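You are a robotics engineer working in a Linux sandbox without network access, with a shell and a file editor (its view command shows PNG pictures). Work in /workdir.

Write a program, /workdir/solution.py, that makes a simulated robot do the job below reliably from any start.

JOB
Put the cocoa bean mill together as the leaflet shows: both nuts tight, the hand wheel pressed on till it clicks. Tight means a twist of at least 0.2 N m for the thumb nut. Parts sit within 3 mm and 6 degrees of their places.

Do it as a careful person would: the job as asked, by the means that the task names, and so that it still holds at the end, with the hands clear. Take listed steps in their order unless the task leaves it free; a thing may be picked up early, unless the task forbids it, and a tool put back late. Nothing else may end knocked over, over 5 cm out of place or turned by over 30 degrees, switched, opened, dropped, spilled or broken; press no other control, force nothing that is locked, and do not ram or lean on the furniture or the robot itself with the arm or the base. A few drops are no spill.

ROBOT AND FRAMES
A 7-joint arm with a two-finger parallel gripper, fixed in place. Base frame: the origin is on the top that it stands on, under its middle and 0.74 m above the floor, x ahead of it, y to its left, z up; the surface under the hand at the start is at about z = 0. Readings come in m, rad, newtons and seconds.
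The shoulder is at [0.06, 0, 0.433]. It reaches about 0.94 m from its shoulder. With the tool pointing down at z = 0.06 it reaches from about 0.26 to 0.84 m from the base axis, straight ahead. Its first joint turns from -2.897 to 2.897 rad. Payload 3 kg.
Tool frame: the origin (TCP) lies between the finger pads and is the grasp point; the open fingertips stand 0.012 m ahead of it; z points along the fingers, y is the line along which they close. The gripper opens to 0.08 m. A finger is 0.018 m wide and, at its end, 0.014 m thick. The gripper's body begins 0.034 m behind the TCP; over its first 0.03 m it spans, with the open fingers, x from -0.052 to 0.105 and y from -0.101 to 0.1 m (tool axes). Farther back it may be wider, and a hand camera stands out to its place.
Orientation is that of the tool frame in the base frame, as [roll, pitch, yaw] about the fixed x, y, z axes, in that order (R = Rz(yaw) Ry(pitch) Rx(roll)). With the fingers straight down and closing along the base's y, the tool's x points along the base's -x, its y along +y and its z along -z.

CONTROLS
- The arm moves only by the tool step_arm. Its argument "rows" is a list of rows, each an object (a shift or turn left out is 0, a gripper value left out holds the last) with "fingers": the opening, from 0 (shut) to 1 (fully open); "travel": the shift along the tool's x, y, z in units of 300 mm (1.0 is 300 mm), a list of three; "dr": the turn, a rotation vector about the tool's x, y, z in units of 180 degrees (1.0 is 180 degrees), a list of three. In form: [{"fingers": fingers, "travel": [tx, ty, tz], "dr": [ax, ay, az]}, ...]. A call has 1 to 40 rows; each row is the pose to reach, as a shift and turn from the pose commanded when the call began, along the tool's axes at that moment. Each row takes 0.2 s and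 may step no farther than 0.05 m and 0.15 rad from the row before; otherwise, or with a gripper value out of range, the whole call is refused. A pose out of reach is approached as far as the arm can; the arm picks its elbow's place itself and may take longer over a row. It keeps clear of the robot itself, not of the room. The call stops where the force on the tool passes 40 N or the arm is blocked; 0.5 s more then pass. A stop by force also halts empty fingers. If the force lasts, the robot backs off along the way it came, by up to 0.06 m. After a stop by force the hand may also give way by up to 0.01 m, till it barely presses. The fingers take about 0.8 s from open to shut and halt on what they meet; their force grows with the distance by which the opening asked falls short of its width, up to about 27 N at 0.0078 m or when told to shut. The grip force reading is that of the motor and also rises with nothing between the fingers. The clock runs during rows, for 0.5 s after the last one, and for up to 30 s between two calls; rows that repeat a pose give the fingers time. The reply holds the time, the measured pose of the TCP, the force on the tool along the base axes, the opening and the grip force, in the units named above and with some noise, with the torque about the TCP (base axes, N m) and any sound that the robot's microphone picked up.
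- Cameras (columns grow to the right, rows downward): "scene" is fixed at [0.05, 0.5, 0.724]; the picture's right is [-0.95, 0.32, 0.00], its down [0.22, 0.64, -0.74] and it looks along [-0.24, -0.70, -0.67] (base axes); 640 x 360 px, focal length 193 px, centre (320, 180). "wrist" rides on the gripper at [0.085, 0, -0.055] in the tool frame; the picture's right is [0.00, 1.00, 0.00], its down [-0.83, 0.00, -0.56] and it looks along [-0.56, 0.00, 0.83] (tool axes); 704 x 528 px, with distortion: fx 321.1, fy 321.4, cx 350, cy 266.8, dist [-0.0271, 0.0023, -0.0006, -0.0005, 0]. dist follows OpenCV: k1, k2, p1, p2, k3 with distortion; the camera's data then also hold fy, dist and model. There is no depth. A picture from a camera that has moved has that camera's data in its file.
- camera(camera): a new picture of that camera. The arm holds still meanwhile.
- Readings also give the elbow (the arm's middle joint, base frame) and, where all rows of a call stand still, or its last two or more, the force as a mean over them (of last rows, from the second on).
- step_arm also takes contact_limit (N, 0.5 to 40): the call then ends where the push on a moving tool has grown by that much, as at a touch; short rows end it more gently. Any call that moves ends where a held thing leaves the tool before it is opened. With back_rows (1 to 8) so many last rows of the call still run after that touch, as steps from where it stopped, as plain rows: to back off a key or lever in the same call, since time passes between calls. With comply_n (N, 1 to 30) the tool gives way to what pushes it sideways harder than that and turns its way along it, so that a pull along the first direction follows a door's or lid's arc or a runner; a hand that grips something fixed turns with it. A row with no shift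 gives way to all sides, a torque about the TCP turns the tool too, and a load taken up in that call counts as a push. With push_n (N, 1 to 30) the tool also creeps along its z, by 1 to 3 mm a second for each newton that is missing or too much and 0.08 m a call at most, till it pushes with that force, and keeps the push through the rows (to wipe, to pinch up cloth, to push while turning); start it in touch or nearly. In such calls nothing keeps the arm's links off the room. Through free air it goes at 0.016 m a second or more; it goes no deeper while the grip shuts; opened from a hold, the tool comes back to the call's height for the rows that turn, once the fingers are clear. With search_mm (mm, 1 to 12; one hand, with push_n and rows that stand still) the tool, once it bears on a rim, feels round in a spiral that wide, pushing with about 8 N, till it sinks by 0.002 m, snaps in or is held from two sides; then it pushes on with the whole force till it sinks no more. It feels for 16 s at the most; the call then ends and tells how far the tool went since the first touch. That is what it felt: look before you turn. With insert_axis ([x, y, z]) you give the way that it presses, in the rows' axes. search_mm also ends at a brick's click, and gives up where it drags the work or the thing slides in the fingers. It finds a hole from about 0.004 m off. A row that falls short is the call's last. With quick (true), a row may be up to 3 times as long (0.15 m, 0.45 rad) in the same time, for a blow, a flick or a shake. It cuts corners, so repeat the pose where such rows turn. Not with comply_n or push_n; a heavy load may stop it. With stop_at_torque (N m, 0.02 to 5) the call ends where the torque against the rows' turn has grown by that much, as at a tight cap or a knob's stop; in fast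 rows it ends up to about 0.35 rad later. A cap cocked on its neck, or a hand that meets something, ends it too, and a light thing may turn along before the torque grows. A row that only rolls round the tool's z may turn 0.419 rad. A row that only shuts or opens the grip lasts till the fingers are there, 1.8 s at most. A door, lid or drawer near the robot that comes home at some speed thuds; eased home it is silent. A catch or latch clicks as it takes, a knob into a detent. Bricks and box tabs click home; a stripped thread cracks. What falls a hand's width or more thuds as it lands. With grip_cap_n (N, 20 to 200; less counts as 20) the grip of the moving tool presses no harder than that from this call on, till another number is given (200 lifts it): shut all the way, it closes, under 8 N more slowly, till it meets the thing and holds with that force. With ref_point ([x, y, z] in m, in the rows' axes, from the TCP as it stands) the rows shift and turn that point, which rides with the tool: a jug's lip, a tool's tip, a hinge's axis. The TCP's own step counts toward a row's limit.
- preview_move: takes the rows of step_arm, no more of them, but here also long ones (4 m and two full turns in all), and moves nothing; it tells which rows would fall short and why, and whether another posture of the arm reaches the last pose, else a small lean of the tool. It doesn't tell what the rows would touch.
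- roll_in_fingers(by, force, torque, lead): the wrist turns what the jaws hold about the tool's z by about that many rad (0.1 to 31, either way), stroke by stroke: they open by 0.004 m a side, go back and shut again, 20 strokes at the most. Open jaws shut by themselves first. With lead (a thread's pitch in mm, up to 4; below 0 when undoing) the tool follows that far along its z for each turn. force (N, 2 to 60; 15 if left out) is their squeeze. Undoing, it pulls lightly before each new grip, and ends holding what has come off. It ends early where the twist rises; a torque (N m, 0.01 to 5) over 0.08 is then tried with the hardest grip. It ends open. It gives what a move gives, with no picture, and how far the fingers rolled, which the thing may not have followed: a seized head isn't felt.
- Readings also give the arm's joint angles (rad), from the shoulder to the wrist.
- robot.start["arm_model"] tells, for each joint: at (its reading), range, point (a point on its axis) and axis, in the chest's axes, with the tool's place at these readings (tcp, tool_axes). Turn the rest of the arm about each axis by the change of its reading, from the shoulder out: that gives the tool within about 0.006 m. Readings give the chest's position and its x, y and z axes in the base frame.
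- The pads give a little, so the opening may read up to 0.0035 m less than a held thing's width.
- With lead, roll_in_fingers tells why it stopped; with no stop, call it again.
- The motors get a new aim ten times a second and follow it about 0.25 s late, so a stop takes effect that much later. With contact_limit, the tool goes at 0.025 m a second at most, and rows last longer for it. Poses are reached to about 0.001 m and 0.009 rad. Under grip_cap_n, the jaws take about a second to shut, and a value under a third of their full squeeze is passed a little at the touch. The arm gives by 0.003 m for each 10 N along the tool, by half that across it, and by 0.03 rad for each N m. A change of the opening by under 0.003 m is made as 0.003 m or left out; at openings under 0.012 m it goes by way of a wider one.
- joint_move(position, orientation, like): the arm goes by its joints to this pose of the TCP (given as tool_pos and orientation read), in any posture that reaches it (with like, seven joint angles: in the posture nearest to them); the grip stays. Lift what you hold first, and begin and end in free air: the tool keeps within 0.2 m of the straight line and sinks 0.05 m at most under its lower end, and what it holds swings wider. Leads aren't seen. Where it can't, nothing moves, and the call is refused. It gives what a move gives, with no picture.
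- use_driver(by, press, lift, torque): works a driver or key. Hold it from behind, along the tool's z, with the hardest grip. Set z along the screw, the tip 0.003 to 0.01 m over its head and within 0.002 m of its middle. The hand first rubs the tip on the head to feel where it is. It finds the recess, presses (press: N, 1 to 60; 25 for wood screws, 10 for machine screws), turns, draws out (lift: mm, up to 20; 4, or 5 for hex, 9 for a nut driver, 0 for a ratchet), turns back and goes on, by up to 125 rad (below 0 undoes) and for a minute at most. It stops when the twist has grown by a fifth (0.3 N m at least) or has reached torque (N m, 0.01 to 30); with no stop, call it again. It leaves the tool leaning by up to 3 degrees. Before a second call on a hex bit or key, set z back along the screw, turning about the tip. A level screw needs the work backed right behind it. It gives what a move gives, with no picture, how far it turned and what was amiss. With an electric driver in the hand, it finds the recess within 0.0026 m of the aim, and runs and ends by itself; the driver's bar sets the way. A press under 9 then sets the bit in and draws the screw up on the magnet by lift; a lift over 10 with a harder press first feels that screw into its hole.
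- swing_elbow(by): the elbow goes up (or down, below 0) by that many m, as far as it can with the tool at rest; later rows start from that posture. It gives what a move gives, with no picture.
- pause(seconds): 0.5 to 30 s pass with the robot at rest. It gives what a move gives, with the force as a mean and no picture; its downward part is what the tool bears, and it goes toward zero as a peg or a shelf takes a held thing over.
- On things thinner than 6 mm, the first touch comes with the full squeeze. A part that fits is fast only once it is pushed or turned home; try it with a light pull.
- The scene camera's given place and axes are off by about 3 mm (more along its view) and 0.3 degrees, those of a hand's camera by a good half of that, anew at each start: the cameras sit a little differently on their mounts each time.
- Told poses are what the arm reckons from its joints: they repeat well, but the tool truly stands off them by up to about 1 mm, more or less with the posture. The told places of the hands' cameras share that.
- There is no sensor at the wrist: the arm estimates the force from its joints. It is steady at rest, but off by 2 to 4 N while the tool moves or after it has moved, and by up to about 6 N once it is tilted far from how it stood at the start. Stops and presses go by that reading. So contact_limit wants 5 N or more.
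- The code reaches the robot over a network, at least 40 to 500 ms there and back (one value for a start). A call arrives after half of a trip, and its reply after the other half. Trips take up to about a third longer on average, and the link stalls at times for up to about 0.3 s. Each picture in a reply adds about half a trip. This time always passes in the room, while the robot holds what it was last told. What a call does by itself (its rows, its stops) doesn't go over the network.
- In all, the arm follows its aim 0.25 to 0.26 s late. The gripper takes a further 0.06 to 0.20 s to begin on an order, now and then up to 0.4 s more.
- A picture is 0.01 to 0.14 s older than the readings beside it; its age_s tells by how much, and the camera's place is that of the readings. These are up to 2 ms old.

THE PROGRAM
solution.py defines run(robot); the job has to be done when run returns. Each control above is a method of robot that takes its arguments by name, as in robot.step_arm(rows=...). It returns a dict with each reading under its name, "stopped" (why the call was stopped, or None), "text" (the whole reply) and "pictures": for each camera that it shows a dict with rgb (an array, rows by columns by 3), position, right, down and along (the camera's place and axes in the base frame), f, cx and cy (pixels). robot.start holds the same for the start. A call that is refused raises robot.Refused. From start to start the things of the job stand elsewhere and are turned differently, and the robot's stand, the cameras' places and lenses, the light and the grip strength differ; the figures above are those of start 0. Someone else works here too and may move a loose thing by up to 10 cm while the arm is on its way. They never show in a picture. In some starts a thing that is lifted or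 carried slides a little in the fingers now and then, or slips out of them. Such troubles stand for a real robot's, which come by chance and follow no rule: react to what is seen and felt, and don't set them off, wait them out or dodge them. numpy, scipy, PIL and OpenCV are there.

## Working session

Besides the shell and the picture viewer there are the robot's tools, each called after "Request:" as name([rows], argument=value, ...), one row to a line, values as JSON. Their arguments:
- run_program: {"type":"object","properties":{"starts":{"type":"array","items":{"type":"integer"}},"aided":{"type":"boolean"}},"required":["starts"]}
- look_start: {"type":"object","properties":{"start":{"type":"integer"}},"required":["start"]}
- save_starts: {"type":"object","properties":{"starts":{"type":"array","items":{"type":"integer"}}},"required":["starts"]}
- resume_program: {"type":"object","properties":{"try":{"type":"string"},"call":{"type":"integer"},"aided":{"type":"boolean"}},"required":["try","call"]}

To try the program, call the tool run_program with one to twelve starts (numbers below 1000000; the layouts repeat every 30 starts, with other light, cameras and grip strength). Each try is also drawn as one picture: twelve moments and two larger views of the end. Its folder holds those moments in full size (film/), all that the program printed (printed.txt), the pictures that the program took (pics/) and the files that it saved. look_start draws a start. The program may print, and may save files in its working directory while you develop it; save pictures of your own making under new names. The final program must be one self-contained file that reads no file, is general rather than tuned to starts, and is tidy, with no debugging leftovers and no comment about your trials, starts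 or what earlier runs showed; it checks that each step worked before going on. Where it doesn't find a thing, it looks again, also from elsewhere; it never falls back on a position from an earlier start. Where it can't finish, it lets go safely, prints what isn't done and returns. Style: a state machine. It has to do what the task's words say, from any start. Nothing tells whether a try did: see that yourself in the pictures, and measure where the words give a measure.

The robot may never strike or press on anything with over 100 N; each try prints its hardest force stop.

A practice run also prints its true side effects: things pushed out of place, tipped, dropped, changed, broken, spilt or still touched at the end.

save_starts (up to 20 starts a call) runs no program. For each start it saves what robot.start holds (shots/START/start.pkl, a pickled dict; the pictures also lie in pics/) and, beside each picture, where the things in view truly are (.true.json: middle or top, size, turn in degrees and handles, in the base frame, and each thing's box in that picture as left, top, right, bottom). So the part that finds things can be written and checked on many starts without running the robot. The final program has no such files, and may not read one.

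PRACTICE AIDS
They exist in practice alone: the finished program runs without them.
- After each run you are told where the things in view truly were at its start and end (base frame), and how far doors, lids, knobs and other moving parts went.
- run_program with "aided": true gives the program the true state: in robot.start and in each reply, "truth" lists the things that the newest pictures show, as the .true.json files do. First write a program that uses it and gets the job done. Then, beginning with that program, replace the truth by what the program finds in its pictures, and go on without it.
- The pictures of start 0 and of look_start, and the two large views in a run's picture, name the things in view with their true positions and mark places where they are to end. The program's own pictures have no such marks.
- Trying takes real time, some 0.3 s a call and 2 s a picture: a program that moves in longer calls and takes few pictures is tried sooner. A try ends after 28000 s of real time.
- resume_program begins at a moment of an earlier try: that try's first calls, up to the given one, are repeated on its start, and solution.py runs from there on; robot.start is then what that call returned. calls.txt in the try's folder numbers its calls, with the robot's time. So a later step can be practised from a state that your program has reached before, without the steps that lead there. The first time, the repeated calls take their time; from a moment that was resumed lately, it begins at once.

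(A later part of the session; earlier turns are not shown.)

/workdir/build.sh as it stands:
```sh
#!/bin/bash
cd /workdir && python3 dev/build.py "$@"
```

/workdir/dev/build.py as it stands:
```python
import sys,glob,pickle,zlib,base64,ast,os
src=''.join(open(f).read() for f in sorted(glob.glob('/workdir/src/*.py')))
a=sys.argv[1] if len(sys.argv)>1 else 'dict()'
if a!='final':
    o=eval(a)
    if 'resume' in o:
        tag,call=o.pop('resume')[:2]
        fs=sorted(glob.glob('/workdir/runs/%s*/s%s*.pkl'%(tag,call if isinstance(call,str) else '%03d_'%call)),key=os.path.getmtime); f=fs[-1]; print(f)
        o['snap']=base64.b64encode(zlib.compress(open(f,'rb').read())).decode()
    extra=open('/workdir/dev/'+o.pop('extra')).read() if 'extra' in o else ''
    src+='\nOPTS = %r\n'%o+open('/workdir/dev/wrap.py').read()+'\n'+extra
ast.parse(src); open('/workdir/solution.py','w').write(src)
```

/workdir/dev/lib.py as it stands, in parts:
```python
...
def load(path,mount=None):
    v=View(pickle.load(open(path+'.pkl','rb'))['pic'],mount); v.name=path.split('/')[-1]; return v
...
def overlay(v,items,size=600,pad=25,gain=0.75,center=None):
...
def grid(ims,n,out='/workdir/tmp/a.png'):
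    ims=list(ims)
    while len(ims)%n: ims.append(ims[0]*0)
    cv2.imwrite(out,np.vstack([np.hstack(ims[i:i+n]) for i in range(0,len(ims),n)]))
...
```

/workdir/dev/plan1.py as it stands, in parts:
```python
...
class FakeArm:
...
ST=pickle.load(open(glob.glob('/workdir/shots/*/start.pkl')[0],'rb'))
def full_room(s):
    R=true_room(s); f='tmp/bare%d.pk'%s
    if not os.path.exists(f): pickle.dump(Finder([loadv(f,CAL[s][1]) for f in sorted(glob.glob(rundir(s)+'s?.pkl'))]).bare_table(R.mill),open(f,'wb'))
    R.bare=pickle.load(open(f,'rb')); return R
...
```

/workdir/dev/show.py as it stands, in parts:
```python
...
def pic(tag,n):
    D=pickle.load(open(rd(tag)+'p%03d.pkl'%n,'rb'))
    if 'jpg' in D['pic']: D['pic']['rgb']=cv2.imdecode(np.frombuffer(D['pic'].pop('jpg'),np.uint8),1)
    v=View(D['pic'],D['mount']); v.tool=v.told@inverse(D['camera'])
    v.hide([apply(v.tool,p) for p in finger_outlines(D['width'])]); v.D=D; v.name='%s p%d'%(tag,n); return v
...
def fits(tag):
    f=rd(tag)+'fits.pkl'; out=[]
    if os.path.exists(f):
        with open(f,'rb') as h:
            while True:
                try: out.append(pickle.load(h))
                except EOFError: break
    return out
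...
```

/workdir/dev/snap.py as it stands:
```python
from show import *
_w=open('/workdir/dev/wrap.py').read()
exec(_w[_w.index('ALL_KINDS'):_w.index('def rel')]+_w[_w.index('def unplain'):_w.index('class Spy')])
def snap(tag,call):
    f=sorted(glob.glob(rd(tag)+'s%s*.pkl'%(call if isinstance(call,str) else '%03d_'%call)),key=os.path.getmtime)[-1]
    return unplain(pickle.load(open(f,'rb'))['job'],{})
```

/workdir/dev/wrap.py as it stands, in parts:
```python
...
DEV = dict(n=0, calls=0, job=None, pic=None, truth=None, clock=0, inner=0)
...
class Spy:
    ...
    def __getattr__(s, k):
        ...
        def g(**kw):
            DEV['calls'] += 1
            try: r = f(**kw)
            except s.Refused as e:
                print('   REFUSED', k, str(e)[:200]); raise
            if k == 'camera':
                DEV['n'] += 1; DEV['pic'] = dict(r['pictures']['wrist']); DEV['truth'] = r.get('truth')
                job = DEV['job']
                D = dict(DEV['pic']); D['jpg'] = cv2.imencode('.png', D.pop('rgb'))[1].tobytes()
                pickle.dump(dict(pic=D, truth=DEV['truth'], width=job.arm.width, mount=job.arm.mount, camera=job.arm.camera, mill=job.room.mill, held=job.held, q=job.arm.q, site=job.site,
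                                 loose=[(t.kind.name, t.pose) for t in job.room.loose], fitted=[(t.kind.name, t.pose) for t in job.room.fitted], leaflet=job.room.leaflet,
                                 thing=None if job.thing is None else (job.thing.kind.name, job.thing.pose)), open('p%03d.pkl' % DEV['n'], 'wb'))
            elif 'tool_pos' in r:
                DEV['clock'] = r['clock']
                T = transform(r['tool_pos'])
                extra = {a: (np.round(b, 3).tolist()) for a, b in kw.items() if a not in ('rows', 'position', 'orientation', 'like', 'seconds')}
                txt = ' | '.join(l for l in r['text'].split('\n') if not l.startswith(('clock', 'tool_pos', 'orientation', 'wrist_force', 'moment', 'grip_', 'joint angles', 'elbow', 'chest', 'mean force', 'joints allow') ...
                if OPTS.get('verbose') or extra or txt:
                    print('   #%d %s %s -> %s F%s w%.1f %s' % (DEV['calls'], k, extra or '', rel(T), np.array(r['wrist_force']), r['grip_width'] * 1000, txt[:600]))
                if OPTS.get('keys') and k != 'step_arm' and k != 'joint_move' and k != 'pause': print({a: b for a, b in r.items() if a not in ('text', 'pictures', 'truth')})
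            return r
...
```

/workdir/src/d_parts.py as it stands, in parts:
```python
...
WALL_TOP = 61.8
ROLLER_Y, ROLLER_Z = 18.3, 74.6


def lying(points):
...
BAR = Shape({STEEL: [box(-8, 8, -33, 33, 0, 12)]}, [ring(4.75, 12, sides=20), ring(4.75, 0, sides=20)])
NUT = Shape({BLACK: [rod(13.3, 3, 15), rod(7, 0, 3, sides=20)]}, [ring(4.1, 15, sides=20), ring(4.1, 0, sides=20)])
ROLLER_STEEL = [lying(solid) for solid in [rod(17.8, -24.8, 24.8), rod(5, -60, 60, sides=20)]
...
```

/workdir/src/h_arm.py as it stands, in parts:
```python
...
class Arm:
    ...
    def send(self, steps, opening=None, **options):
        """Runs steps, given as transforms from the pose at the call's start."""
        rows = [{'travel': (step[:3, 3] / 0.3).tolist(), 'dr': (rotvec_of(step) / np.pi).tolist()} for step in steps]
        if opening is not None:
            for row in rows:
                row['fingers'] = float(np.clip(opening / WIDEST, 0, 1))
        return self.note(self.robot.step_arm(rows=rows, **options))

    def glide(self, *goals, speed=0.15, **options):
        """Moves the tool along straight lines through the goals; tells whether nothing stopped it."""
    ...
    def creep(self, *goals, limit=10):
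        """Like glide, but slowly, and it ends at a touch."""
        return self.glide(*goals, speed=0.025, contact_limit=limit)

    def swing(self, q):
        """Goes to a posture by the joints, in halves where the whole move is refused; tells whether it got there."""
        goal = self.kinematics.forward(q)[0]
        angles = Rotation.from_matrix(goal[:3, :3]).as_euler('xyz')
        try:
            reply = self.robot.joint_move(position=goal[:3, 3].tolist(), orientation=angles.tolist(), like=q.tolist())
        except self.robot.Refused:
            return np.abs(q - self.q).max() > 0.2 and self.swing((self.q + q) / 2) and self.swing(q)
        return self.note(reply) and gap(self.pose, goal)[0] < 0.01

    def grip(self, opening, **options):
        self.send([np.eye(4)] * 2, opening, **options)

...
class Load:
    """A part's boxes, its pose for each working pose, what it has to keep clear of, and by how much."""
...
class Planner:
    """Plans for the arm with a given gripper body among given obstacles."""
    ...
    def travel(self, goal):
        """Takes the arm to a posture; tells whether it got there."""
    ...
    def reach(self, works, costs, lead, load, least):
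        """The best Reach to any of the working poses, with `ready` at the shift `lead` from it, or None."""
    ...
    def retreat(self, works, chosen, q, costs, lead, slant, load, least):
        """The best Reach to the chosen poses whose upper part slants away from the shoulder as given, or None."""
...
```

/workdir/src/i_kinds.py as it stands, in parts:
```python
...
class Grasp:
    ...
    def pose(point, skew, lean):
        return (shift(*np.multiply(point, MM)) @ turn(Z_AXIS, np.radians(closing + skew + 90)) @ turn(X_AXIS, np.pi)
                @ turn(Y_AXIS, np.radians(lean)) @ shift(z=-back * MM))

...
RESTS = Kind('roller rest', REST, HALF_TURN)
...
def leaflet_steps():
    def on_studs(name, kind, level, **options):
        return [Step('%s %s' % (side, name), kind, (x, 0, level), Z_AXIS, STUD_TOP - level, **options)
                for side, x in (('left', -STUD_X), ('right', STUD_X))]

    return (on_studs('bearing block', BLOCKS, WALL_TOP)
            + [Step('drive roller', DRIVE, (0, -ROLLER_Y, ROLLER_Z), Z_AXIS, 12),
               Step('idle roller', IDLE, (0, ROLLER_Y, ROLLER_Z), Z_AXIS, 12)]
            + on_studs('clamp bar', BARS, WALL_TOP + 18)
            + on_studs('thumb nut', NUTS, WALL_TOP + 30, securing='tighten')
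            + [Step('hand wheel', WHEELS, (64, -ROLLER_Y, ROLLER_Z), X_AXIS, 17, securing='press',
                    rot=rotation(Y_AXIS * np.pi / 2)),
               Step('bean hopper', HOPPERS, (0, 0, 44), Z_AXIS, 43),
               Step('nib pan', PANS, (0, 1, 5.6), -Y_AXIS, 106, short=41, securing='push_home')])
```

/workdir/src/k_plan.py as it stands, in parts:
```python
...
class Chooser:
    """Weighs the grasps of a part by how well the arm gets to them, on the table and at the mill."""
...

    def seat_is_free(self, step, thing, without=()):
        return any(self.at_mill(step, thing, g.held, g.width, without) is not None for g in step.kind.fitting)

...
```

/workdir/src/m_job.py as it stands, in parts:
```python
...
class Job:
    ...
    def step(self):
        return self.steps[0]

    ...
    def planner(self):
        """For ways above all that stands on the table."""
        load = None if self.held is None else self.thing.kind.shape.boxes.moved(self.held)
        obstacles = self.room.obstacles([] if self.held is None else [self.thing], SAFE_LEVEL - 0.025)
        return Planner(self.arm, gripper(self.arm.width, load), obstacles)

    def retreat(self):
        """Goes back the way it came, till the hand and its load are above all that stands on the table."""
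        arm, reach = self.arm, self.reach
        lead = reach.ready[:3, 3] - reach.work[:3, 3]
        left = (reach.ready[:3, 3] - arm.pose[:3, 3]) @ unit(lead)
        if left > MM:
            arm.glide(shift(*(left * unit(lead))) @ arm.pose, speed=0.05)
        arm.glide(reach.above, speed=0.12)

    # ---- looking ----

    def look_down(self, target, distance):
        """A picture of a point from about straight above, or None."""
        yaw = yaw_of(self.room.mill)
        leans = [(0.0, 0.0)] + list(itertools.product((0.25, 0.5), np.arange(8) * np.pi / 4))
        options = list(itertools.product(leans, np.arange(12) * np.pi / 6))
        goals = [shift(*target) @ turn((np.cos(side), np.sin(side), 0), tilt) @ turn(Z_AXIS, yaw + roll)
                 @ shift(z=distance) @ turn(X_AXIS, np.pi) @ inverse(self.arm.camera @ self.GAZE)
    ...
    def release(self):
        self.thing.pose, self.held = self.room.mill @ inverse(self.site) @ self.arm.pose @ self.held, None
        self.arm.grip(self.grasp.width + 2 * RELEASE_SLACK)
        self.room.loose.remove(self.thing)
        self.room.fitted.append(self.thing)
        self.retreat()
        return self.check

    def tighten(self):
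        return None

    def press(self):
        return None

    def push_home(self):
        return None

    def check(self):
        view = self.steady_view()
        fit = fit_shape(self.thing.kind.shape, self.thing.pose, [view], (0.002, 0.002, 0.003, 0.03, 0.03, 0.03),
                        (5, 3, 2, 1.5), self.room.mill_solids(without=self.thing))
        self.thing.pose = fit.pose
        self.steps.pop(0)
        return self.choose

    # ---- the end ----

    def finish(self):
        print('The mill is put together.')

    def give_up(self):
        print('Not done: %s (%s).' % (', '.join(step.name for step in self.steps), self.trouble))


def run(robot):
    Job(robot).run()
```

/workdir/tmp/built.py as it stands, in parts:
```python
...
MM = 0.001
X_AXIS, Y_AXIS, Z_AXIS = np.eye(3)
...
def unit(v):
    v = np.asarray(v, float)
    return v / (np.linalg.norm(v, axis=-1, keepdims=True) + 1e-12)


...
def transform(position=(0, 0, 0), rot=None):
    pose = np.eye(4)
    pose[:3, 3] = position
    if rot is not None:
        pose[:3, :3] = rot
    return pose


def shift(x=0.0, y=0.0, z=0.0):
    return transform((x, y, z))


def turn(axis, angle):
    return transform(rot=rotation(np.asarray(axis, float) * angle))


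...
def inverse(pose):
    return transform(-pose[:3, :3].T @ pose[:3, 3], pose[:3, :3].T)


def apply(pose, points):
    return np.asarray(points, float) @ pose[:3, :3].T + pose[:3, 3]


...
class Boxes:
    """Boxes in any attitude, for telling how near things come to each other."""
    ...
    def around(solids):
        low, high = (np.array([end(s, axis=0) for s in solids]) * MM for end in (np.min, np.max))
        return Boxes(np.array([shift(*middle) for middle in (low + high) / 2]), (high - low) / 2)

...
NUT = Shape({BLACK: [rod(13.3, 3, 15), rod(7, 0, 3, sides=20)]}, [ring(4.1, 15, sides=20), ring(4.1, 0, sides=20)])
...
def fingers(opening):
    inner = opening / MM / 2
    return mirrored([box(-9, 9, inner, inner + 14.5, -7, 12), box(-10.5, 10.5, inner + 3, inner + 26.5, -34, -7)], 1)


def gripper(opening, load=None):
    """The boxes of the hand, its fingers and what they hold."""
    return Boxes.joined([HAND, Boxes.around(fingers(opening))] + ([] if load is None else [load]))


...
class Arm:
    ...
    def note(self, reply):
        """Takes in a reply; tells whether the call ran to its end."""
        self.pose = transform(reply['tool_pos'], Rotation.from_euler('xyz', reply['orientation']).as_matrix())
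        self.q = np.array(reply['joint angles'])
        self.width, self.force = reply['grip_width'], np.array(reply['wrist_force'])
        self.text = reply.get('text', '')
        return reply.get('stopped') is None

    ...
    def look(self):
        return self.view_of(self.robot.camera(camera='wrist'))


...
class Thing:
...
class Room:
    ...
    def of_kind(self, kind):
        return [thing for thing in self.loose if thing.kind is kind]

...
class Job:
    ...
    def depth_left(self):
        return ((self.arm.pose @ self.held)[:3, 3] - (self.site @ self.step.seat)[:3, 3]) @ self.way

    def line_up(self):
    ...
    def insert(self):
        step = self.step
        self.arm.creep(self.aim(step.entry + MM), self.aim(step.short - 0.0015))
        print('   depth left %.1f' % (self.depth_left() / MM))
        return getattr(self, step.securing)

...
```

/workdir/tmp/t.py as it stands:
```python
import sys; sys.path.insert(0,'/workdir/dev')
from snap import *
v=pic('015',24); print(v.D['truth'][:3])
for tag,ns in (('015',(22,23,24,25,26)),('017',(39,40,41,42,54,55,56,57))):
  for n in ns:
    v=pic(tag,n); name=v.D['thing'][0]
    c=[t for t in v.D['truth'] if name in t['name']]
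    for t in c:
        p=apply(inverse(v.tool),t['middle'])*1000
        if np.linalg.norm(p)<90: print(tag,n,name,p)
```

```bash
cd /workdir && export OMP_NUM_THREADS=1 OPENBLAS_NUM_THREADS=1 && sed -i "s/t\['middle'\]/t['centre']/; s/print(tag,n,name,p)/print(tag,n,name,p,t['size'],t['tilt'],t['foot_top_z'])/; s/print(v.D\['truth'\]\[:3\])/print(v.D['truth'][3:])/" tmp/t.py && python3 tmp/t.py
```

```text
[{'name': 'clamp bar', 'centre': [0.633, 0.205, 0.006], 'size': [0.016, 0.066, 0.012], 'yaw': 5.0, 'tilt': 0, 'foot_top_z': [0.0, 0.012]}, {'name': 'drive roller', 'centre': [0.488, 0.274, 0.096], 'size': [0.036, 0.036, 0.138], 'yaw': -45.0, 'tilt': 90, 'foot_top_z': [0.07, 0.121]}, {'name': 'idle roller', 'centre': [0.244, -0.003, 0.027], 'size': [0.036, 0.036, 0.12], 'yaw': -23.0, 'tilt': 90, 'foot_top_z': [0.006, 0.048]}, {'name': 'bean hopper', 'centre': [0.718, 0.57, 0.054], 'size': [0.084, 0.103, 0.108], 'yaw': -152.0, 'tilt': 0, 'foot_top_z': [0.0, 0.108]}, {'name': 'nib pan', 'centre': [0.528, 0.522, 0.015], 'size': [0.083, 0.118, 0.03], 'yaw': 12.0, 'tilt': 0, 'foot_top_z': [0.0, 0.03]}, {'name': 'thumb nut', 'centre': [0.691, 0.139, 0.008], 'size': [0.027, 0.027, 0.015], 'yaw': -69.0, 'tilt': 0, 'foot_top_z': [0.0, 0.015]}, {'name': 'thumb nut', 'centre': [0.755, 0.301, 0.008], 'size': [0.027, 0.027, 0.015], 'yaw': -37.0, 'tilt': 0, 'foot_top_z': [0.0, 0.015]}, {'name': 'hand wheel', 'centre': [0.679, 0.393, 0.015], 'size': [0.058, 0.058, 0.029], 'yaw': 172.0, 'tilt': 0, 'foot_top_z': [0.0, 0.029]}, {'name': 'leaflet', 'centre': [0.202, 0.478, 0.133], 'size': [0.42, 0.193, 0.265], 'yaw': 42.0, 'tilt': 0, 'foot_top_z': [0.0, 0.265]}, {'name': 'roller rest', 'centre': [0.275, -0.017, 0.015], 'size': [0.124, 0.1, 0.03], 'yaw': 67.0, 'tilt': 0, 'foot_top_z':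 [0.0, 0.03]}]
015 22 drive roller [-10.1713   8.6506  49.6019] [0.036, 0.036, 0.138] 90 [0.006, 0.048]
015 23 drive roller [ 0.4647  8.4691 21.2622] [0.036, 0.036, 0.138] 91 [0.127, 0.17]
015 24 drive roller [-0.7494  9.0927 24.1904] [0.036, 0.036, 0.138] 90 [0.07, 0.121]
015 25 drive roller [-1.5703  9.1498 23.8825] [0.036, 0.036, 0.138] 90 [0.064, 0.115]
015 26 drive roller [ 0.6834  8.7831 88.6942] [0.036, 0.036, 0.138] 90 [0.05, 0.099]
017 39 clamp bar [-7.1509  0.2328 40.4874] [0.016, 0.066, 0.012] 0 [0.0, 0.012]
017 40 clamp bar [-1.1287  0.0992 11.7348] [0.016, 0.066, 0.012] 0 [0.125, 0.138]
017 41 clamp bar [-0.7148  0.0764 11.053 ] [0.016, 0.066, 0.012] 0 [0.123, 0.135]
017 42 clamp bar [-0.9474  0.3422 11.6658] [0.016, 0.066, 0.012] 1 [0.113, 0.126]
017 54 thumb nut [ 0.6032  0.3059 38.2784] [0.027, 0.027, 0.015] 0 [0.0, 0.015]
017 55 thumb nut [-0.7713  0.7373  9.9643] [0.027, 0.027, 0.015] 0 [0.125, 0.14]
017 56 thumb nut [-0.1522  0.9561  9.6974] [0.027, 0.027, 0.015] 2 [0.123, 0.139]
017 57 thumb nut [-0.3331  1.0501  9.2739] [0.027, 0.027, 0.015] 1 [0.114, 0.13]
```

```bash
cd /workdir && export OMP_NUM_THREADS=1 OPENBLAS_NUM_THREADS=1 && cat > tmp/t.py <<'EOF'
import sys; sys.path.insert(0,'/workdir/dev')
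from snap import *
ims=[]
v=pic('017',55); held=v.D['held']; print(held)
ims.append(overlay(v,[(NUT,v.tool@held)],size=750,pad=15))
f=[p for i,k,p,w in fits('017') if i==55][0]
ims.append(overlay(v,[(NUT,f)],size=750,pad=15))
grid(ims,2)
EOF
python3 tmp/t.py; sed -n 30,66p dev/lib.py
```

```text
[[-0.0003  1.      0.007  -0.0008]
 [ 1.      0.0003 -0.0016 -0.    ]
 [-0.0016  0.007  -1.      0.0169]
 [ 0.      0.      0.      1.    ]]
    """build(dims)->(solids,lines)"""
    mount=np.zeros(6) if mount is None else mount.copy(); dims=dict(dims)
    for reach in reaches:
        for v in views: v.remount(mount)
        so,li=build(dims); sh=Shape({STEEL:so},li); E=[Edges(sh,T,v,others) for v in views]; E=[e for e in E if len(e.points)]
        for e in E: e.measure(T,reach)
        def res(x):
            d=dict(dims); 
            for k,dx in zip(free,x[12:]): d[k]+=dx*1000
            so,li=build(d); C=np.vstack(list(so)+list(li))*MM; out=[]
            for e in E:
                e.points=C[e.ends[:,0]]+e.share[:,None]*(C[e.ends[:,1]]-C[e.ends[:,0]])
                out.append(e.misses(inverse(e.view.told@twist(mount+x[6:12]))@T@twist(x[:6])))
            return np.concatenate(out)
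        n=12+len(free); act=list(posefree)+(list(range(6,12)) if fitmount else [])+list(range(12,n))
        x=np.zeros(n); r0=res(x); J=np.stack([(res(np.eye(n)[i]*1e-5)-r0)/1e-5 for i in act],1)
        st=np.concatenate([e.strength for e in E]); dx=np.zeros(len(act))
        for it in range(8):
            r=r0+J@dx; w=st/(1+(r/(reach*0.25))**2)**2
            H=J.T@(J*w[:,None])+np.eye(len(act))*2e5*np.array([1 if (i<3 or 6<=i<9 or i>=12) else 0.002 for i in act])
            dx=-np.linalg.solve(H,J.T@(w*r0))
        x[act]=dx; T=T@twist(x[:6]); mount+=x[6:12]
        for k,d in zip(free,x[12:]): dims[k]+=d*1000
    for v in views: v.remount(mount)
    if verbose: print('inl %.2f rms %.2f'%(np.mean((abs(r)<0.7)*st),np.sqrt(np.sum(w*r*r)/w.sum())),'pose',T[:3,3],np.degrees(rotvec_of(T)),'mount',mount[:3]*1000,np.degrees(mount[3:]),{k:round(float(dims[k]),2) for k in free})
    return dims,T,mount
def rundir(s): 
    return sorted(glob.glob('/workdir/runs/01[0-3]_start%d'%s))[-1]+'/'
def loadv(path,mount=None):
    D=pickle.load(open(path,'rb')); v=View(D['pic'],mount); v.name=path.split('/')[-2][4:]+' '+path.split('/')[-1][:-4]
    v.hide([apply(D['pose'],p) for p in finger_outlines(D['width'])]); v.D=D; return v
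def truth_of(s):
    T={}
    lists=[pickle.load(open(f,'rb'))['truth'] for f in glob.glob(rundir(s)+'[sc]?.pkl')]+[json.load(open(f))['things'] for f in glob.glob('/workdir/shots/%d/pics/*.true.json'%s)]
    for L in lists:
        for t in L: T[(t['name'],round(t['centre'][0],2),round(t['centre'][1],2))]=t
    return list(T.values())
```

View /workdir/tmp/a.png

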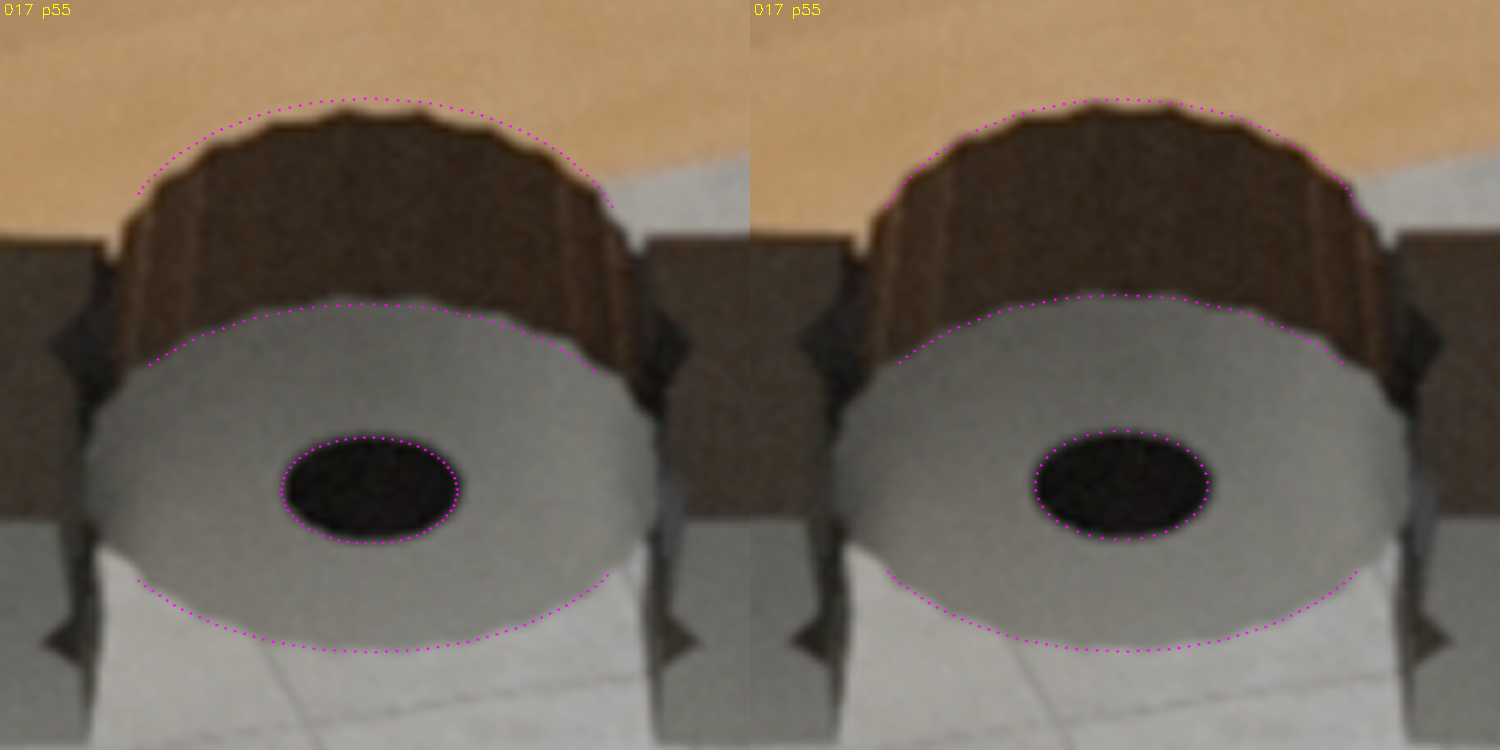

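```bash
cd /workdir && sed -i 's/rod(13.3, 3, 15), rod(7, 0, 3, sides=20)/rod(13.3, 4, 15), rod(7, 0, 4, sides=20)/' src/d_parts.py && cat > dev/x1.py <<'EOF'
def probe(self):
    arm=self.arm; R=arm.robot
    self.held[:3,3]=(-0.0005,0,0.017)
    self.line_up(); self.insert()
    print('depth',self.depth_left())
    for i in range(6):
        r=R.roll_in_fingers(by=20,force=15,torque=0.35,lead=1.25); arm.note(r); print(r['text'])
        v=arm.look(); print([t for t in DEV['truth'] if 'nut' in t['name']])
        if 'twist' in r['text'] and i>1: break
Job.probe=probe
EOF
./build.sh "dict(verbose=1,keys=1,resume=('017',237),state='probe',extra='x1.py')"; sed -n '113,117p;236,238p' runs/017*/calls.txt
```

```text
/workdir/runs/017_start12/s237_line_up.pkl
113 159.1 s step_arm
114 159.2 s camera
115 161.9 s joint_move
116 164.5 s joint_move
117 165.5 s joint_move
236 330.1 s step_arm
237 330.9 s step_arm
238 332.0 s pause
```

```bash
cd /workdir && sed -i "s/print('   REFUSED', k, str(e)\[:200\]); raise/DEV['calls'] -= 1; print('   REFUSED', k, str(e)[:200]); raise/" dev/wrap.py && python3 - <<'EOF'
import pickle
f='/workdir/runs/017_start12/s237_line_up.pkl'; d=pickle.load(open(f,'rb')); d['calls']=236; pickle.dump(d,open(f.replace('237','236'),'wb'))
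EOF
./build.sh "dict(verbose=1,keys=1,resume=('017',236),state='probe',extra='x1.py')"
```

```text
/workdir/runs/017_start12/s236_line_up.pkl
```

Request:
resume_program(try="017_start12", call=236, aided=true)

```text
start 12: the program ran to its end; ended at 497 s after 13 calls; force stops 0; side effects: none; picture: runs/018_start12/film.png
truly, at the start (base frame, m): brass bearing block middle [0.355, 0.172, 0.009], turned 102.0 degrees; clamp bar middle [0.382, 0.344, 0.006], turned 4.0 degrees; brass bearing block middle [0.33, 0.3, 0.009], turned -141.0 degrees; clamp bar middle [0.633, 0.205, 0.006], turned 5.0 degrees; drive roller middle [0.308, -0.021, 0.027], turned -23.0 degrees; idle roller middle [0.244, -0.003, 0.027], turned -23.0 degrees; bean hopper middle [0.718, 0.57, 0.054], turned -152.0 degrees; nib pan middle [0.528, 0.522, 0.015], turned 12.0 degrees; thumb nut middle [0.691, 0.139, 0.008], turned -69.0 degrees; thumb nut middle [0.755, 0.301, 0.008], turned -37.0 degrees; hand wheel middle [0.679, 0.393, 0.015], turned 172.0 degrees; leaflet middle [0.202, 0.478, 0.133], turned 42.0 degrees
truly, at the end (base frame, m): brass bearing block middle [0.504, 0.318, 0.071], turned 45.0 degrees; clamp bar middle [0.505, 0.318, 0.086], turned 45.0 degrees; brass bearing block middle [0.432, 0.245, 0.071], turned -135.0 degrees; clamp bar middle [0.632, 0.205, 0.006], turned 4.0 degrees; drive roller middle [0.488, 0.274, 0.075], turned -45.0 degrees; idle roller middle [0.455, 0.294, 0.075], turned 135.0 degrees; bean hopper middle [0.718, 0.57, 0.054], turned -152.0 degrees; nib pan middle [0.528, 0.522, 0.015], turned 12.0 degrees; thumb nut middle [0.432, 0.246, 0.099], turned 4.0 degrees; thumb nut middle [0.755, 0.301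, 0.008], turned -37.0 degrees; hand wheel middle [0.679, 0.393, 0.015], turned 172.0 degrees; leaflet middle [0.202, 0.478, 0.133], turned 42.0 degrees; roller rest middle [0.275, -0.017, 0.015], turned 67.0 degrees
[probe] left thumb nut t=0 #236 real 0
```

```bash
cd /workdir && cat $(ls -d runs/018*)/log.txt | grep -v -e '^clock' -e '^tool_pos' -e '^orient' -e '^chest' -e '^elbow' -e '^grip_' -e '^wrist_f' -e '^joint ang' | cut -c1-700
```

```text
[probe] left thumb nut t=0 #236 real 0 
   #237 step_arm {'contact_limit': 10} -> [-51.2   0.1 139.4] F[-0.3 -1.6 -0.1] w25.5 
   #238 pause  -> [-51.2   0.1 139.4] F[-0.3 -1.4  0. ] w25.5 
   p056 see_held 0.66 n108 at [ 0.1  0.1 16.7] moved [ 0.6  0.1 -0.3] rot [-0.   1.6  0. ]
   p056 see_mill 0.52 n1001 at [0.2 0.1 0. ] moved [0.2 0.1 0. ] rot [ 0. -0. -0.]
   #240 step_arm {'contact_limit': 10} -> [-50.   -0.1 129.2] F[0.3 0.  0.1] w25.5 
   #241 pause  -> [-49.9  -0.1 129.4] F[ 0.4 -0.2  0.1] w25.5 
   p057 see_held 0.72 n108 at [ 0.2  0.1 16.7] moved [ 0.1  0.  -0.1] rot [-0.   0.1 -0. ]
   p057 see_mill 0.54 n998 at [0.2 0.4 0.1] moved [0.  0.3 0.1] rot [-0.  -0.1  0. ]
   #243 step_arm {'contact_limit': 10} -> [-50.5   0.2 116.3] F[ 0.7 -1.4 -0.1] w25.5 stopped in row 6: the force on the tool changed by as much as was asked; the commanded pose now lies on the row's line, as far along as the tool got
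   depth left 7.9
depth 0.00785532186574145
   #244 roll_in_fingers {'by': 20, 'force': 15, 'torque': 0.35, 'lead': 1.25} -> [-50.7   0.1 112. ] F[ 0.3 -0.6  0.5] w40.6 fingers rolled: 17.977 | strokes: 7
{'stopped': None, 'clock': 399.0, 'tool_pos': [0.4322, 0.2453, 0.112], 'orientation': [-3.129, -0.002, 1.113], 'wrist_force': [0.3, -0.6, 0.5], 'mean force': [0.23, -0.53, 0.49], 'moment': [0.11, 0.02, 0.06], 'grip_width': 0.0406, 'grip_force': 0.0, 'joint angles': [1.072, 0.494, -0.361, 2.473, 0.73, 0.272, 2.065], 'elbow': [0.1902, 0.1771, 0.675], 'chest position': [0.0, 0.0001, 0.433], 'chest axes': [[1.0, 0.0, 0.0], [0.0, 1.0, 0.0], [0.0, 0.0, 1.0]], 'fingers rolled': 17.977, 'strokes': 7}
mean force: [0.23, -0.53, 0.49]
moment: [0.11, 0.02, 0.06]
fingers rolled: 17.977
strokes: 7
[{'name': 'thumb nut', 'centre': [0.432, 0.246, 0.103], 'size': [0.027, 0.027, 0.015], 'yaw': 50.0, 'tilt': 0, 'foot_top_z': [0.096, 0.111]}]
   #246 roll_in_fingers {'by': 20, 'force': 15, 'torque': 0.35, 'lead': 1.25} -> [-50.7   0.2 109.2] F[ 0.9 -1.4  0.2] w40.6 fingers rolled: 15.708 | strokes: 6
{'stopped': None, 'clock': 461.8, 'tool_pos': [0.4321, 0.2454, 0.1092], 'orientation': [-3.135, -0.003, 1.112], 'wrist_force': [0.9, -1.4, 0.2], 'mean force': [1.11, -1.11, 0.33], 'moment': [0.22, -0.02, 0.07], 'grip_width': 0.0406, 'grip_force': 0.0, 'joint angles': [1.047, 0.499, -0.335, 2.475, 0.726, 0.251, 2.07], 'elbow': [0.193, 0.1769, 0.673], 'chest position': [0.0, 0.0001, 0.433], 'chest axes': [[1.0, 0.0, 0.0], [0.0, 1.0, 0.0], [0.0, 0.0, 1.0]], 'fingers rolled': 15.708, 'strokes': 6}
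mean force: [1.11, -1.11, 0.33]
moment: [0.22, -0.02, 0.07]
fingers rolled: 15.708
strokes: 6
[{'name': 'thumb nut', 'centre': [0.432, 0.246, 0.1], 'size': [0.027, 0.027, 0.015], 'yaw': -138.0, 'tilt': 0, 'foot_top_z': [0.093, 0.108]}]
   #248 roll_in_fingers {'by': 20, 'force': 15, 'torque': 0.35, 'lead': 1.25} -> [-51.3   0.2 107.9] F[ 0.5 -0.7 -2. ] w38.8 fingers rolled: 3.875 | strokes: 4 | stopped: the twist at the wrist rose to the torque asked for
{'stopped': 'the twist at the wrist rose to the torque asked for', 'clock': 496.7, 'tool_pos': [0.4317, 0.245, 0.1079], 'orientation': [3.136, -0.004, -1.942], 'wrist_force': [0.5, -0.7, -2.0], 'mean force': [0.44, -0.43, -1.93], 'moment': [0.1, 0.13, 0.01], 'grip_width': 0.0388, 'grip_force': 0.0, 'joint angles': [0.358, 0.466, 0.154, 2.506, -0.361, 0.192, -0.347], 'elbow': [0.257, 0.087, 0.679], 'chest position': [0.0, 0.0001, 0.433], 'chest axes': [[1.0, 0.0, 0.0], [0.0, 1.0, 0.0], [0.0, 0.0, 1.0]], 'fingers rolled': 3.875, 'strokes': 4}
mean force: [0.44, -0.43, -1.93]
moment: [0.1, 0.13, 0.01]
fingers rolled: 3.875
strokes: 4
stopped: the twist at the wrist rose to the torque asked for
[{'name': 'thumb nut', 'centre': [0.432, 0.246, 0.099], 'size': [0.027, 0.027, 0.015], 'yaw': 4.0, 'tilt': 0, 'foot_top_z': [0.092, 0.107]}, {'name': 'thumb nut', 'centre': [0.755, 0.301, 0.008], 'size': [0.027, 0.027, 0.015], 'yaw': -37.0, 'tilt': 0, 'foot_top_z': [0.0, 0.015]}]
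```

```bash
cd /workdir && python3 - <<'EOF'
p='src/h_arm.py'; s=open(p).read()
s=s.replace('''    def swing(self, q):''','''    def press(self, direction, force, search):
        """Pushes along a direction, feeling round for a hole that many mm wide, till the tool sinks no more."""
        self.send([np.eye(4)] * 3, push_n=force, search_mm=search, insert_axis=(direction @ self.pose[:3, :3]).tolist())

    def screw(self, angle, pitch, torque):
        """Rolls the held thing along its thread; tells whether that ended at the torque."""
        reply = self.robot.roll_in_fingers(by=angle, force=15, torque=torque, lead=np.sign(angle) * pitch / MM)
        return not self.note(reply) and 'twist' in reply['stopped']

    def swing(self, q):''')
open(p,'w').write(s)
p='src/m_job.py'; s=open(p).read()
a=s.index("        lead = reach.ready[:3, 3] - reach.work[:3, 3]"); b=s.index("    # ---- looking ----")
s=s[:a]+'''        lead = unit(reach.ready[:3, 3] - reach.work[:3, 3])
        left = (reach.ready[:3, 3] - arm.pose[:3, 3]) @ lead
        if left > MM:
            arm.glide(shift(*(left * lead)) @ arm.pose, speed=0.05)
        arm.glide(transform(reach.above[:3, 3], arm.pose[:3, :3]), speed=0.12)

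'''+s[b:]
a=s.index("    def tighten(self):"); b=s.index("    def check(self):")
s=s[:a]+'''    def tighten(self):
        for _ in range(6):
            if self.arm.screw(31, THREAD_PITCH, NUT_TORQUE):
                break
        print('   depth left %.1f' % (self.depth_left() / MM))
        return self.release

    def press(self):
        self.arm.press(-self.way, 28, 3)
        print('   depth left %.1f' % (self.depth_left() / MM))
        return self.release

    def leave_halfway(self):
        self.release()
        return self.push_home

    def push_home(self):
        arm = self.arm
        arm.grip(0.0)
        self.reach = self.chooser.pushing(self.step, self.thing)
        if self.reach is None or not self.planner().travel(self.reach.q):
            return self.give_up
        arm.creep(self.reach.ready)
        arm.creep(self.reach.work, limit=8)
        self.thing.pose = self.room.mill @ self.step.seat
        self.retreat()
        return self.check

'''+s[b:]
open(p,'w').write(s)
p='src/i_kinds.py'; s=open(p).read()
s=s.replace("securing='push_home'","securing='leave_halfway'")
open(p,'w').write(s)
p='src/d_parts.py'; s=open(p).read()
s=s.replace("ROLLER_Y, ROLLER_Z = 18.3, 74.6\n","ROLLER_Y, ROLLER_Z = 18.3, 74.6\nTHREAD_PITCH, NUT_TORQUE = 1.25 * MM, 0.35\n")
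open(p,'w').write(s)
p='src/k_plan.py'; s=open(p).read()
s=s.replace('''    def seat_is_free(self''','''    def pushing(self, step, thing):
        """The best Reach for pushing a part home by its near end with shut fingers, or None."""
        room = self.room
        end = room.mill @ step.seat @ shift(0, step.kind.shape.low[1], 0.017)
        works = np.array([end @ turn(Z_AXIS, -np.pi / 2) @ turn(X_AXIS, np.pi) @ turn(Y_AXIS, lean) @ shift(0.009, 0, -0.012)
                          for lean in np.radians([-28, -24, -20, -15])])
        obstacles = room.obstacles([thing])
        tips = Load(Boxes.around(fingers(0)), works, obstacles, np.full(len(works), MM))
        lead = (step.short + 0.015) * room.mill[:3, :3] @ step.way
        return Planner(self.arm, gripper(0), obstacles).reach(works, np.zeros(len(works)), lead, tips, 0.3 * MM)

    def seat_is_free(self''')
open(p,'w').write(s)
EOF
export OMP_NUM_THREADS=1 OPENBLAS_NUM_THREADS=1; cat > tmp/t.py <<'EOF'
import sys; sys.path.insert(0,'/workdir/dev')
from plan1 import *
for s in range(30):
    R=full_room(s); C=Chooser(FakeArm(ST),R); R.loose=R.of_kind(RESTS)
    for st in leaflet_steps(): th=Thing(st.kind,R.mill@st.seat); R.fitted.append(th)
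    r=C.pushing(st,th)
    print(s,None if r is None else (np.round(apply(inverse(R.mill),r.work[:3,3])*1000),np.round((inverse(R.mill)@r.work)[:3,0],2),round(r.cost,1)))
EOF
python3 tmp/t.py; python3 dev/plan1.py 0 1 3 6 8 9 12 14
```

```text
0 (array([  0., -82.,  29.]), array([ 0.  , -0.88, -0.47]), np.float64(1.4))
1 (array([  0., -82.,  29.]), array([-0.  , -0.88, -0.47]), np.float64(1.1))
2 (array([  0., -82.,  29.]), array([-0.  , -0.88, -0.47]), np.float64(1.2))
3 (array([  0., -82.,  29.]), array([-0.  , -0.88, -0.47]), np.float64(1.3))
4 None
5 (array([  0., -82.,  29.]), array([-0.  , -0.88, -0.47]), np.float64(2.9))
6 (array([  0., -82.,  29.]), array([-0.  , -0.88, -0.47]), np.float64(1.3))
7 (array([  0., -82.,  29.]), array([-0.  , -0.88, -0.47]), np.float64(1.3))
8 (array([  0., -82.,  29.]), array([-0.  , -0.88, -0.47]), np.float64(1.3))
9 (array([  0., -82.,  29.]), array([-0.  , -0.88, -0.47]), np.float64(1.3))
10 (array([  0., -82.,  29.]), array([-0.  , -0.88, -0.47]), np.float64(2.0))
11 (array([  0., -82.,  29.]), array([-0.  , -0.88, -0.47]), np.float64(1.1))
12 (array([  0., -82.,  29.]), array([ 0.  , -0.88, -0.47]), np.float64(1.1))
13 None
14 (array([ -0., -82.,  29.]), array([-0.  , -0.88, -0.47]), np.float64(1.2))
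15 (array([  0., -82.,  29.]), array([-0.  , -0.88, -0.47]), np.float64(3.0))
16 (array([  0., -82.,  29.]), array([-0.  , -0.88, -0.47]), np.float64(1.3))
17 (array([  0., -82.,  29.]), array([-0.  , -0.88, -0.47]), np.float64(1.4))
18 (array([  0., -82.,  29.]), array([-0.  , -0.88, -0.47]), np.float64(1.2))
19 (array([ -0., -82.,  29.]), array([ 0.  , -0.88, -0.47]), np.float64(1.4))
20 (array([  0., -82.,  29.]), array([-0.  , -0.88, -0.47]), np.float64(1.2))
21 (array([  0., -82.,  29.]), array([-0.  , -0.88, -0.47]), np.float64(1.3))
22 (array([  0., -82.,  29.]), array([-0.  , -0.88, -0.47]), np.float64(1.6))
23 (array([ -0., -82.,  29.]), array([-0.  , -0.88, -0.47]), np.float64(1.2))
24 (array([  0., -82.,  29.]), array([-0.  , -0.88, -0.47]), np.float64(1.4))
25 (array([  0., -82.,  29.]), array([-0.  , -0.88, -0.47]), np.float64(1.4))
26 (array([  0., -82.,  29.]), array([ 0.  , -0.88, -0.47]), np.float64(1.3))
27 (array([  0., -82.,  29.]), array([-0.  , -0.88, -0.47]), np.float64(1.5))
28 (array([ -0., -82.,  29.]), array([-0.  , -0.88, -0.47]), np.float64(1.3))
29 (array([  0., -82.,  29.]), array([-0.  , -0.88, -0.47]), np.float64(1.4))
0 7s block*1.1 bar*0.8 pan*0.6
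1 6s block*1.8 pan*0.6
3 6s block*1.6 pan*0.5
6 6s bar*0.6 nut*2.1
8 6s hopper*2.0 pan*1.0
9 5s block*1.2 bar*1.2
12 6s bar*2.0
14 8s block*3.8 pan*0.8
```

```bash
cd /workdir && ./build.sh "dict(verbose=1)"
```

```text
(no output)
```

Request:
run_program(starts=[9,0,3,12], aided=true)

```text
start 9: the program ran to its end; ended at 976 s after 402 calls; force stops 0; side effects: none; picture: runs/019_start9/film.png
truly, at the start (base frame, m): brass bearing block middle [0.378, 0.238, 0.009], turned 169.0 degrees; clamp bar middle [0.584, 0.198, 0.006], turned -55.0 degrees; brass bearing block middle [0.526, 0.269, 0.009], turned -155.0 degrees; clamp bar middle [0.55, 0.04, 0.006], turned -45.0 degrees; drive roller middle [0.62, 0.495, 0.027], turned 105.0 degrees; idle roller middle [0.645, 0.434, 0.027], turned 105.0 degrees; bean hopper middle [0.281, -0.227, 0.054], turned 25.0 degrees; nib pan middle [0.393, -0.092, 0.015], turned 132.0 degrees; thumb nut middle [0.624, 0.151, 0.008], turned -106.0 degrees; thumb nut middle [0.369, 0.021, 0.008], turned -94.0 degrees; hand wheel middle [0.336, 0.313, 0.015], turned -32.0 degrees
truly, at the end (base frame, m): 
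[survey] hand wheel t=828 #330 real 807 the part slipped from the fingers
[survey] hand wheel t=847 #340 real 825 the part is not where it was
[survey] hand wheel t=870 #351 real 844 the part is not where it was
[survey] hand wheel t=891 #361 real 862 the part is not where it was
[survey] hand wheel t=912 #371 real 880 the part is not where it was
[survey] hand wheel t=934 #382 real 899 the part is not where it was
[survey] hand wheel t=955 #392 real 916 the part is not where it was
[give_up] hand wheel t=976 #402 real 934 the part is not where it was
[give_up] hand wheel t=976 #402 real 934 the part is not where it was

start 0: the program ran to its end; ended at 874 s after 404 calls; force stops 0; side effects: none; picture: runs/019_start0/film.png
truly, at the start (base frame, m): brass bearing block middle [0.352, -0.122, 0.009], turned -173.0 degrees; clamp bar middle [0.54, 0.017, 0.006], turned 151.0 degrees; brass bearing block middle [0.271, -0.062, 0.009], turned 96.0 degrees; clamp bar middle [0.491, -0.257, 0.006], turned -115.0 degrees; drive roller middle [0.275, 0.079, 0.027], turned -113.0 degrees; idle roller middle [0.292, 0.144, 0.027], turned -113.0 degrees; bean hopper middle [0.728, -0.461, 0.054], turned 165.0 degrees; nib pan middle [0.76, -0.239, 0.015], turned 35.0 degrees; thumb nut middle [0.639, -0.114, 0.008], turned 38.0 degrees; thumb nut middle [0.566, -0.035, 0.008], turned -17.0 degrees; hand wheel middle [0.638, -0.284, 0.015], turned 40.0 degrees; leaflet middle [0.631, 0.169, 0.133], turned -40.0 degrees; roller rest middle [0.279, 0.112, 0.015], turned -23.0 degrees
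truly, at the end (base frame, m): brass bearing block middle [0.53, -0.151, 0.071], turned 135.0 degrees; clamp bar middle [0.413, -0.156, 0.009], turned 169.0 degrees; brass bearing block middle [0.457, -0.078, 0.071], turned 135.0 degrees; clamp bar middle [0.53, -0.151, 0.086], turned -45.0 degrees; drive roller middle [0.487, -0.134, 0.075], turned 45.0 degrees; idle roller middle [0.507, -0.101, 0.075], turned -135.0 degrees; bean hopper middle [0.728, -0.461, 0.054], turned 165.0 degrees; nib pan middle [0.76, -0.239, 0.015], turned 35.0 degrees; thumb nut middle [0.458, -0.078, 0.103], turned 81.0 degrees; thumb nut middle [0.53, -0.151, 0.099], turned -47.0 degrees; hand wheel middle [0.59, -0.167, 0.018], turned -63.0 degrees; leaflet middle [0.631, 0.169, 0.133], turned -40.0 degrees; roller rest middle [0.279, 0.112, 0.015], turned -23.0 degrees
[survey] hand wheel t=722 #325 real 720 the part slipped from the fingers
[back_off] hand wheel t=750 #339 real 743 the way to the part is not as it was
[survey] hand wheel t=770 #350 real 760 the part is not where it was
[survey] hand wheel t=787 #360 real 775 the part is not where it was
[survey] hand wheel t=809 #370 real 793 the part is not where it was
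[survey] hand wheel t=825 #380 real 808 the part is not where it was
[survey] hand wheel t=844 #390 real 824 the part is not where it was
[give_up] hand wheel t=873 #403 real 847 the way to the part is not as it was
[give_up] hand wheel t=873 #403 real 847 the way to the part is not as it was

start 3: the program ran to its end; ended at 966 s after 343 calls; force stops 0; side effects: none; picture: runs/019_start3/film.png
truly, at the start (base frame, m): brass bearing block middle [0.51, 0.41, 0.009], turned -79.0 degrees; brass bearing block middle [0.475, 0.064, 0.009], turned -8.0 degrees; drive roller middle [0.245, 0.256, 0.027], turned -97.0 degrees; idle roller middle [0.243, 0.323, 0.027], turned -97.0 degrees; bean hopper middle [0.841, 0.388, 0.054], turned -150.0 degrees; nib pan middle [0.387, 0.403, 0.015], turned 98.0 degrees; thumb nut middle [0.682, 0.357, 0.008], turned 85.0 degrees; thumb nut middle [0.53, 0.125, 0.008], turned 18.0 degrees; hand wheel middle [0.643, 0.241, 0.015], turned 138.0 degrees; roller rest middle [0.239, 0.289, 0.015], turned -7.0 degrees; leaflet middle [0.5, 0.583, 0.133], turned -3.0 degrees
truly, at the end (base frame, m): brass bearing block middle [0.532, 0.268, 0.071], turned 180.0 degrees; clamp bar middle [0.429, 0.268, 0.086], turned 0.0 degrees; brass bearing block middle [0.429, 0.268, 0.071], turned 180.0 degrees; clamp bar middle [0.531, 0.268, 0.086], turned 0.0 degrees; drive roller middle [0.489, 0.249, 0.074], turned -90.0 degrees; idle roller middle [0.48, 0.287, 0.074], turned -90.0 degrees; bean hopper middle [0.928, 0.4, 0.054], turned -149.0 degrees; nib pan middle [0.387, 0.403, 0.015], turned 98.0 degrees; thumb nut middle [0.531, 0.268, 0.099], turned 59.0 degrees; thumb nut middle [0.429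, 0.268, 0.099], turned 59.0 degrees; hand wheel middle [0.558, 0.249, 0.074], turned -90.0 degrees
[survey] bean hopper t=857 #298 real 842 the part is not where it was
[survey] bean hopper t=871 #305 real 856 the hand cannot get at the part or its seat
[survey] bean hopper t=887 #311 real 870 the hand cannot get at the part or its seat
[survey] bean hopper t=903 #318 real 883 the part was not found
[survey] bean hopper t=918 #324 real 897 the hand cannot get at the part or its seat
[survey] bean hopper t=933 #330 real 910 the hand cannot get at the part or its seat
[survey] bean hopper t=950 #337 real 924 the part was not found
[give_up] bean hopper t=965 #343 real 938 the hand cannot get at the part or its seat
[give_up] bean hopper t=965 #343 real 938 the hand cannot get at the part or its seat

start 12: the program ran to its end; ended at 294 s after 199 calls; force stops 0; side effects: none; picture: runs/019_start12/film.png
truly, at the start (base frame, m): brass bearing block middle [0.355, 0.172, 0.009], turned 102.0 degrees; clamp bar middle [0.382, 0.344, 0.006], turned 4.0 degrees; brass bearing block middle [0.33, 0.3, 0.009], turned -141.0 degrees; clamp bar middle [0.633, 0.205, 0.006], turned 5.0 degrees; drive roller middle [0.308, -0.021, 0.027], turned -23.0 degrees; idle roller middle [0.244, -0.003, 0.027], turned -23.0 degrees; bean hopper middle [0.718, 0.57, 0.054], turned -152.0 degrees; nib pan middle [0.528, 0.522, 0.015], turned 12.0 degrees; thumb nut middle [0.691, 0.139, 0.008], turned -69.0 degrees; thumb nut middle [0.755, 0.301, 0.008], turned -37.0 degrees; hand wheel middle [0.679, 0.393, 0.015], turned 172.0 degrees; leaflet middle [0.202, 0.478, 0.133], turned 42.0 degrees
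truly, at the end (base frame, m): brass bearing block middle [0.505, 0.318, 0.071], turned -137.0 degrees; clamp bar middle [0.382, 0.344, 0.006], turned 4.0 degrees; brass bearing block middle [0.432, 0.246, 0.071], turned -135.0 degrees; clamp bar middle [0.432, 0.246, 0.086], turned 46.0 degrees; drive roller middle [0.488, 0.275, 0.075], turned -45.0 degrees; idle roller middle [0.456, 0.296, 0.075], turned -45.0 degrees; bean hopper middle [0.718, 0.57, 0.054], turned -152.0 degrees; nib pan middle [0.528, 0.522, 0.015], turned 12.0 degrees; thumb nut middle [0.691, 0.139, 0.008], turned -69.0 degrees; thumb nut middle [0.755, 0.301, 0.008], turned -37.0 degrees; hand wheel middle [0.679, 0.393, 0.015], turned 172.0 degrees
[survey] right clamp bar t=217 #157 real 225 the hand cannot get at the part or its seat
[survey] right clamp bar t=224 #163 real 235 the hand cannot get at the part or its seat
[survey] right clamp bar t=237 #169 real 248 the hand cannot get at the part or its seat
[survey] right clamp bar t=248 #175 real 260 the hand cannot get at the part or its seat
[survey] right clamp bar t=258 #181 real 271 the hand cannot get at the part or its seat
[survey] right clamp bar t=271 #187 real 283 the hand cannot get at the part or its seat
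[survey] right clamp bar t=282 #193 real 295 the hand cannot get at the part or its seat
[give_up] right clamp bar t=293 #199 real 307 the hand cannot get at the part or its seat
[give_up] right clamp bar t=293 #199 real 307 the hand cannot get at the part or its seat
```

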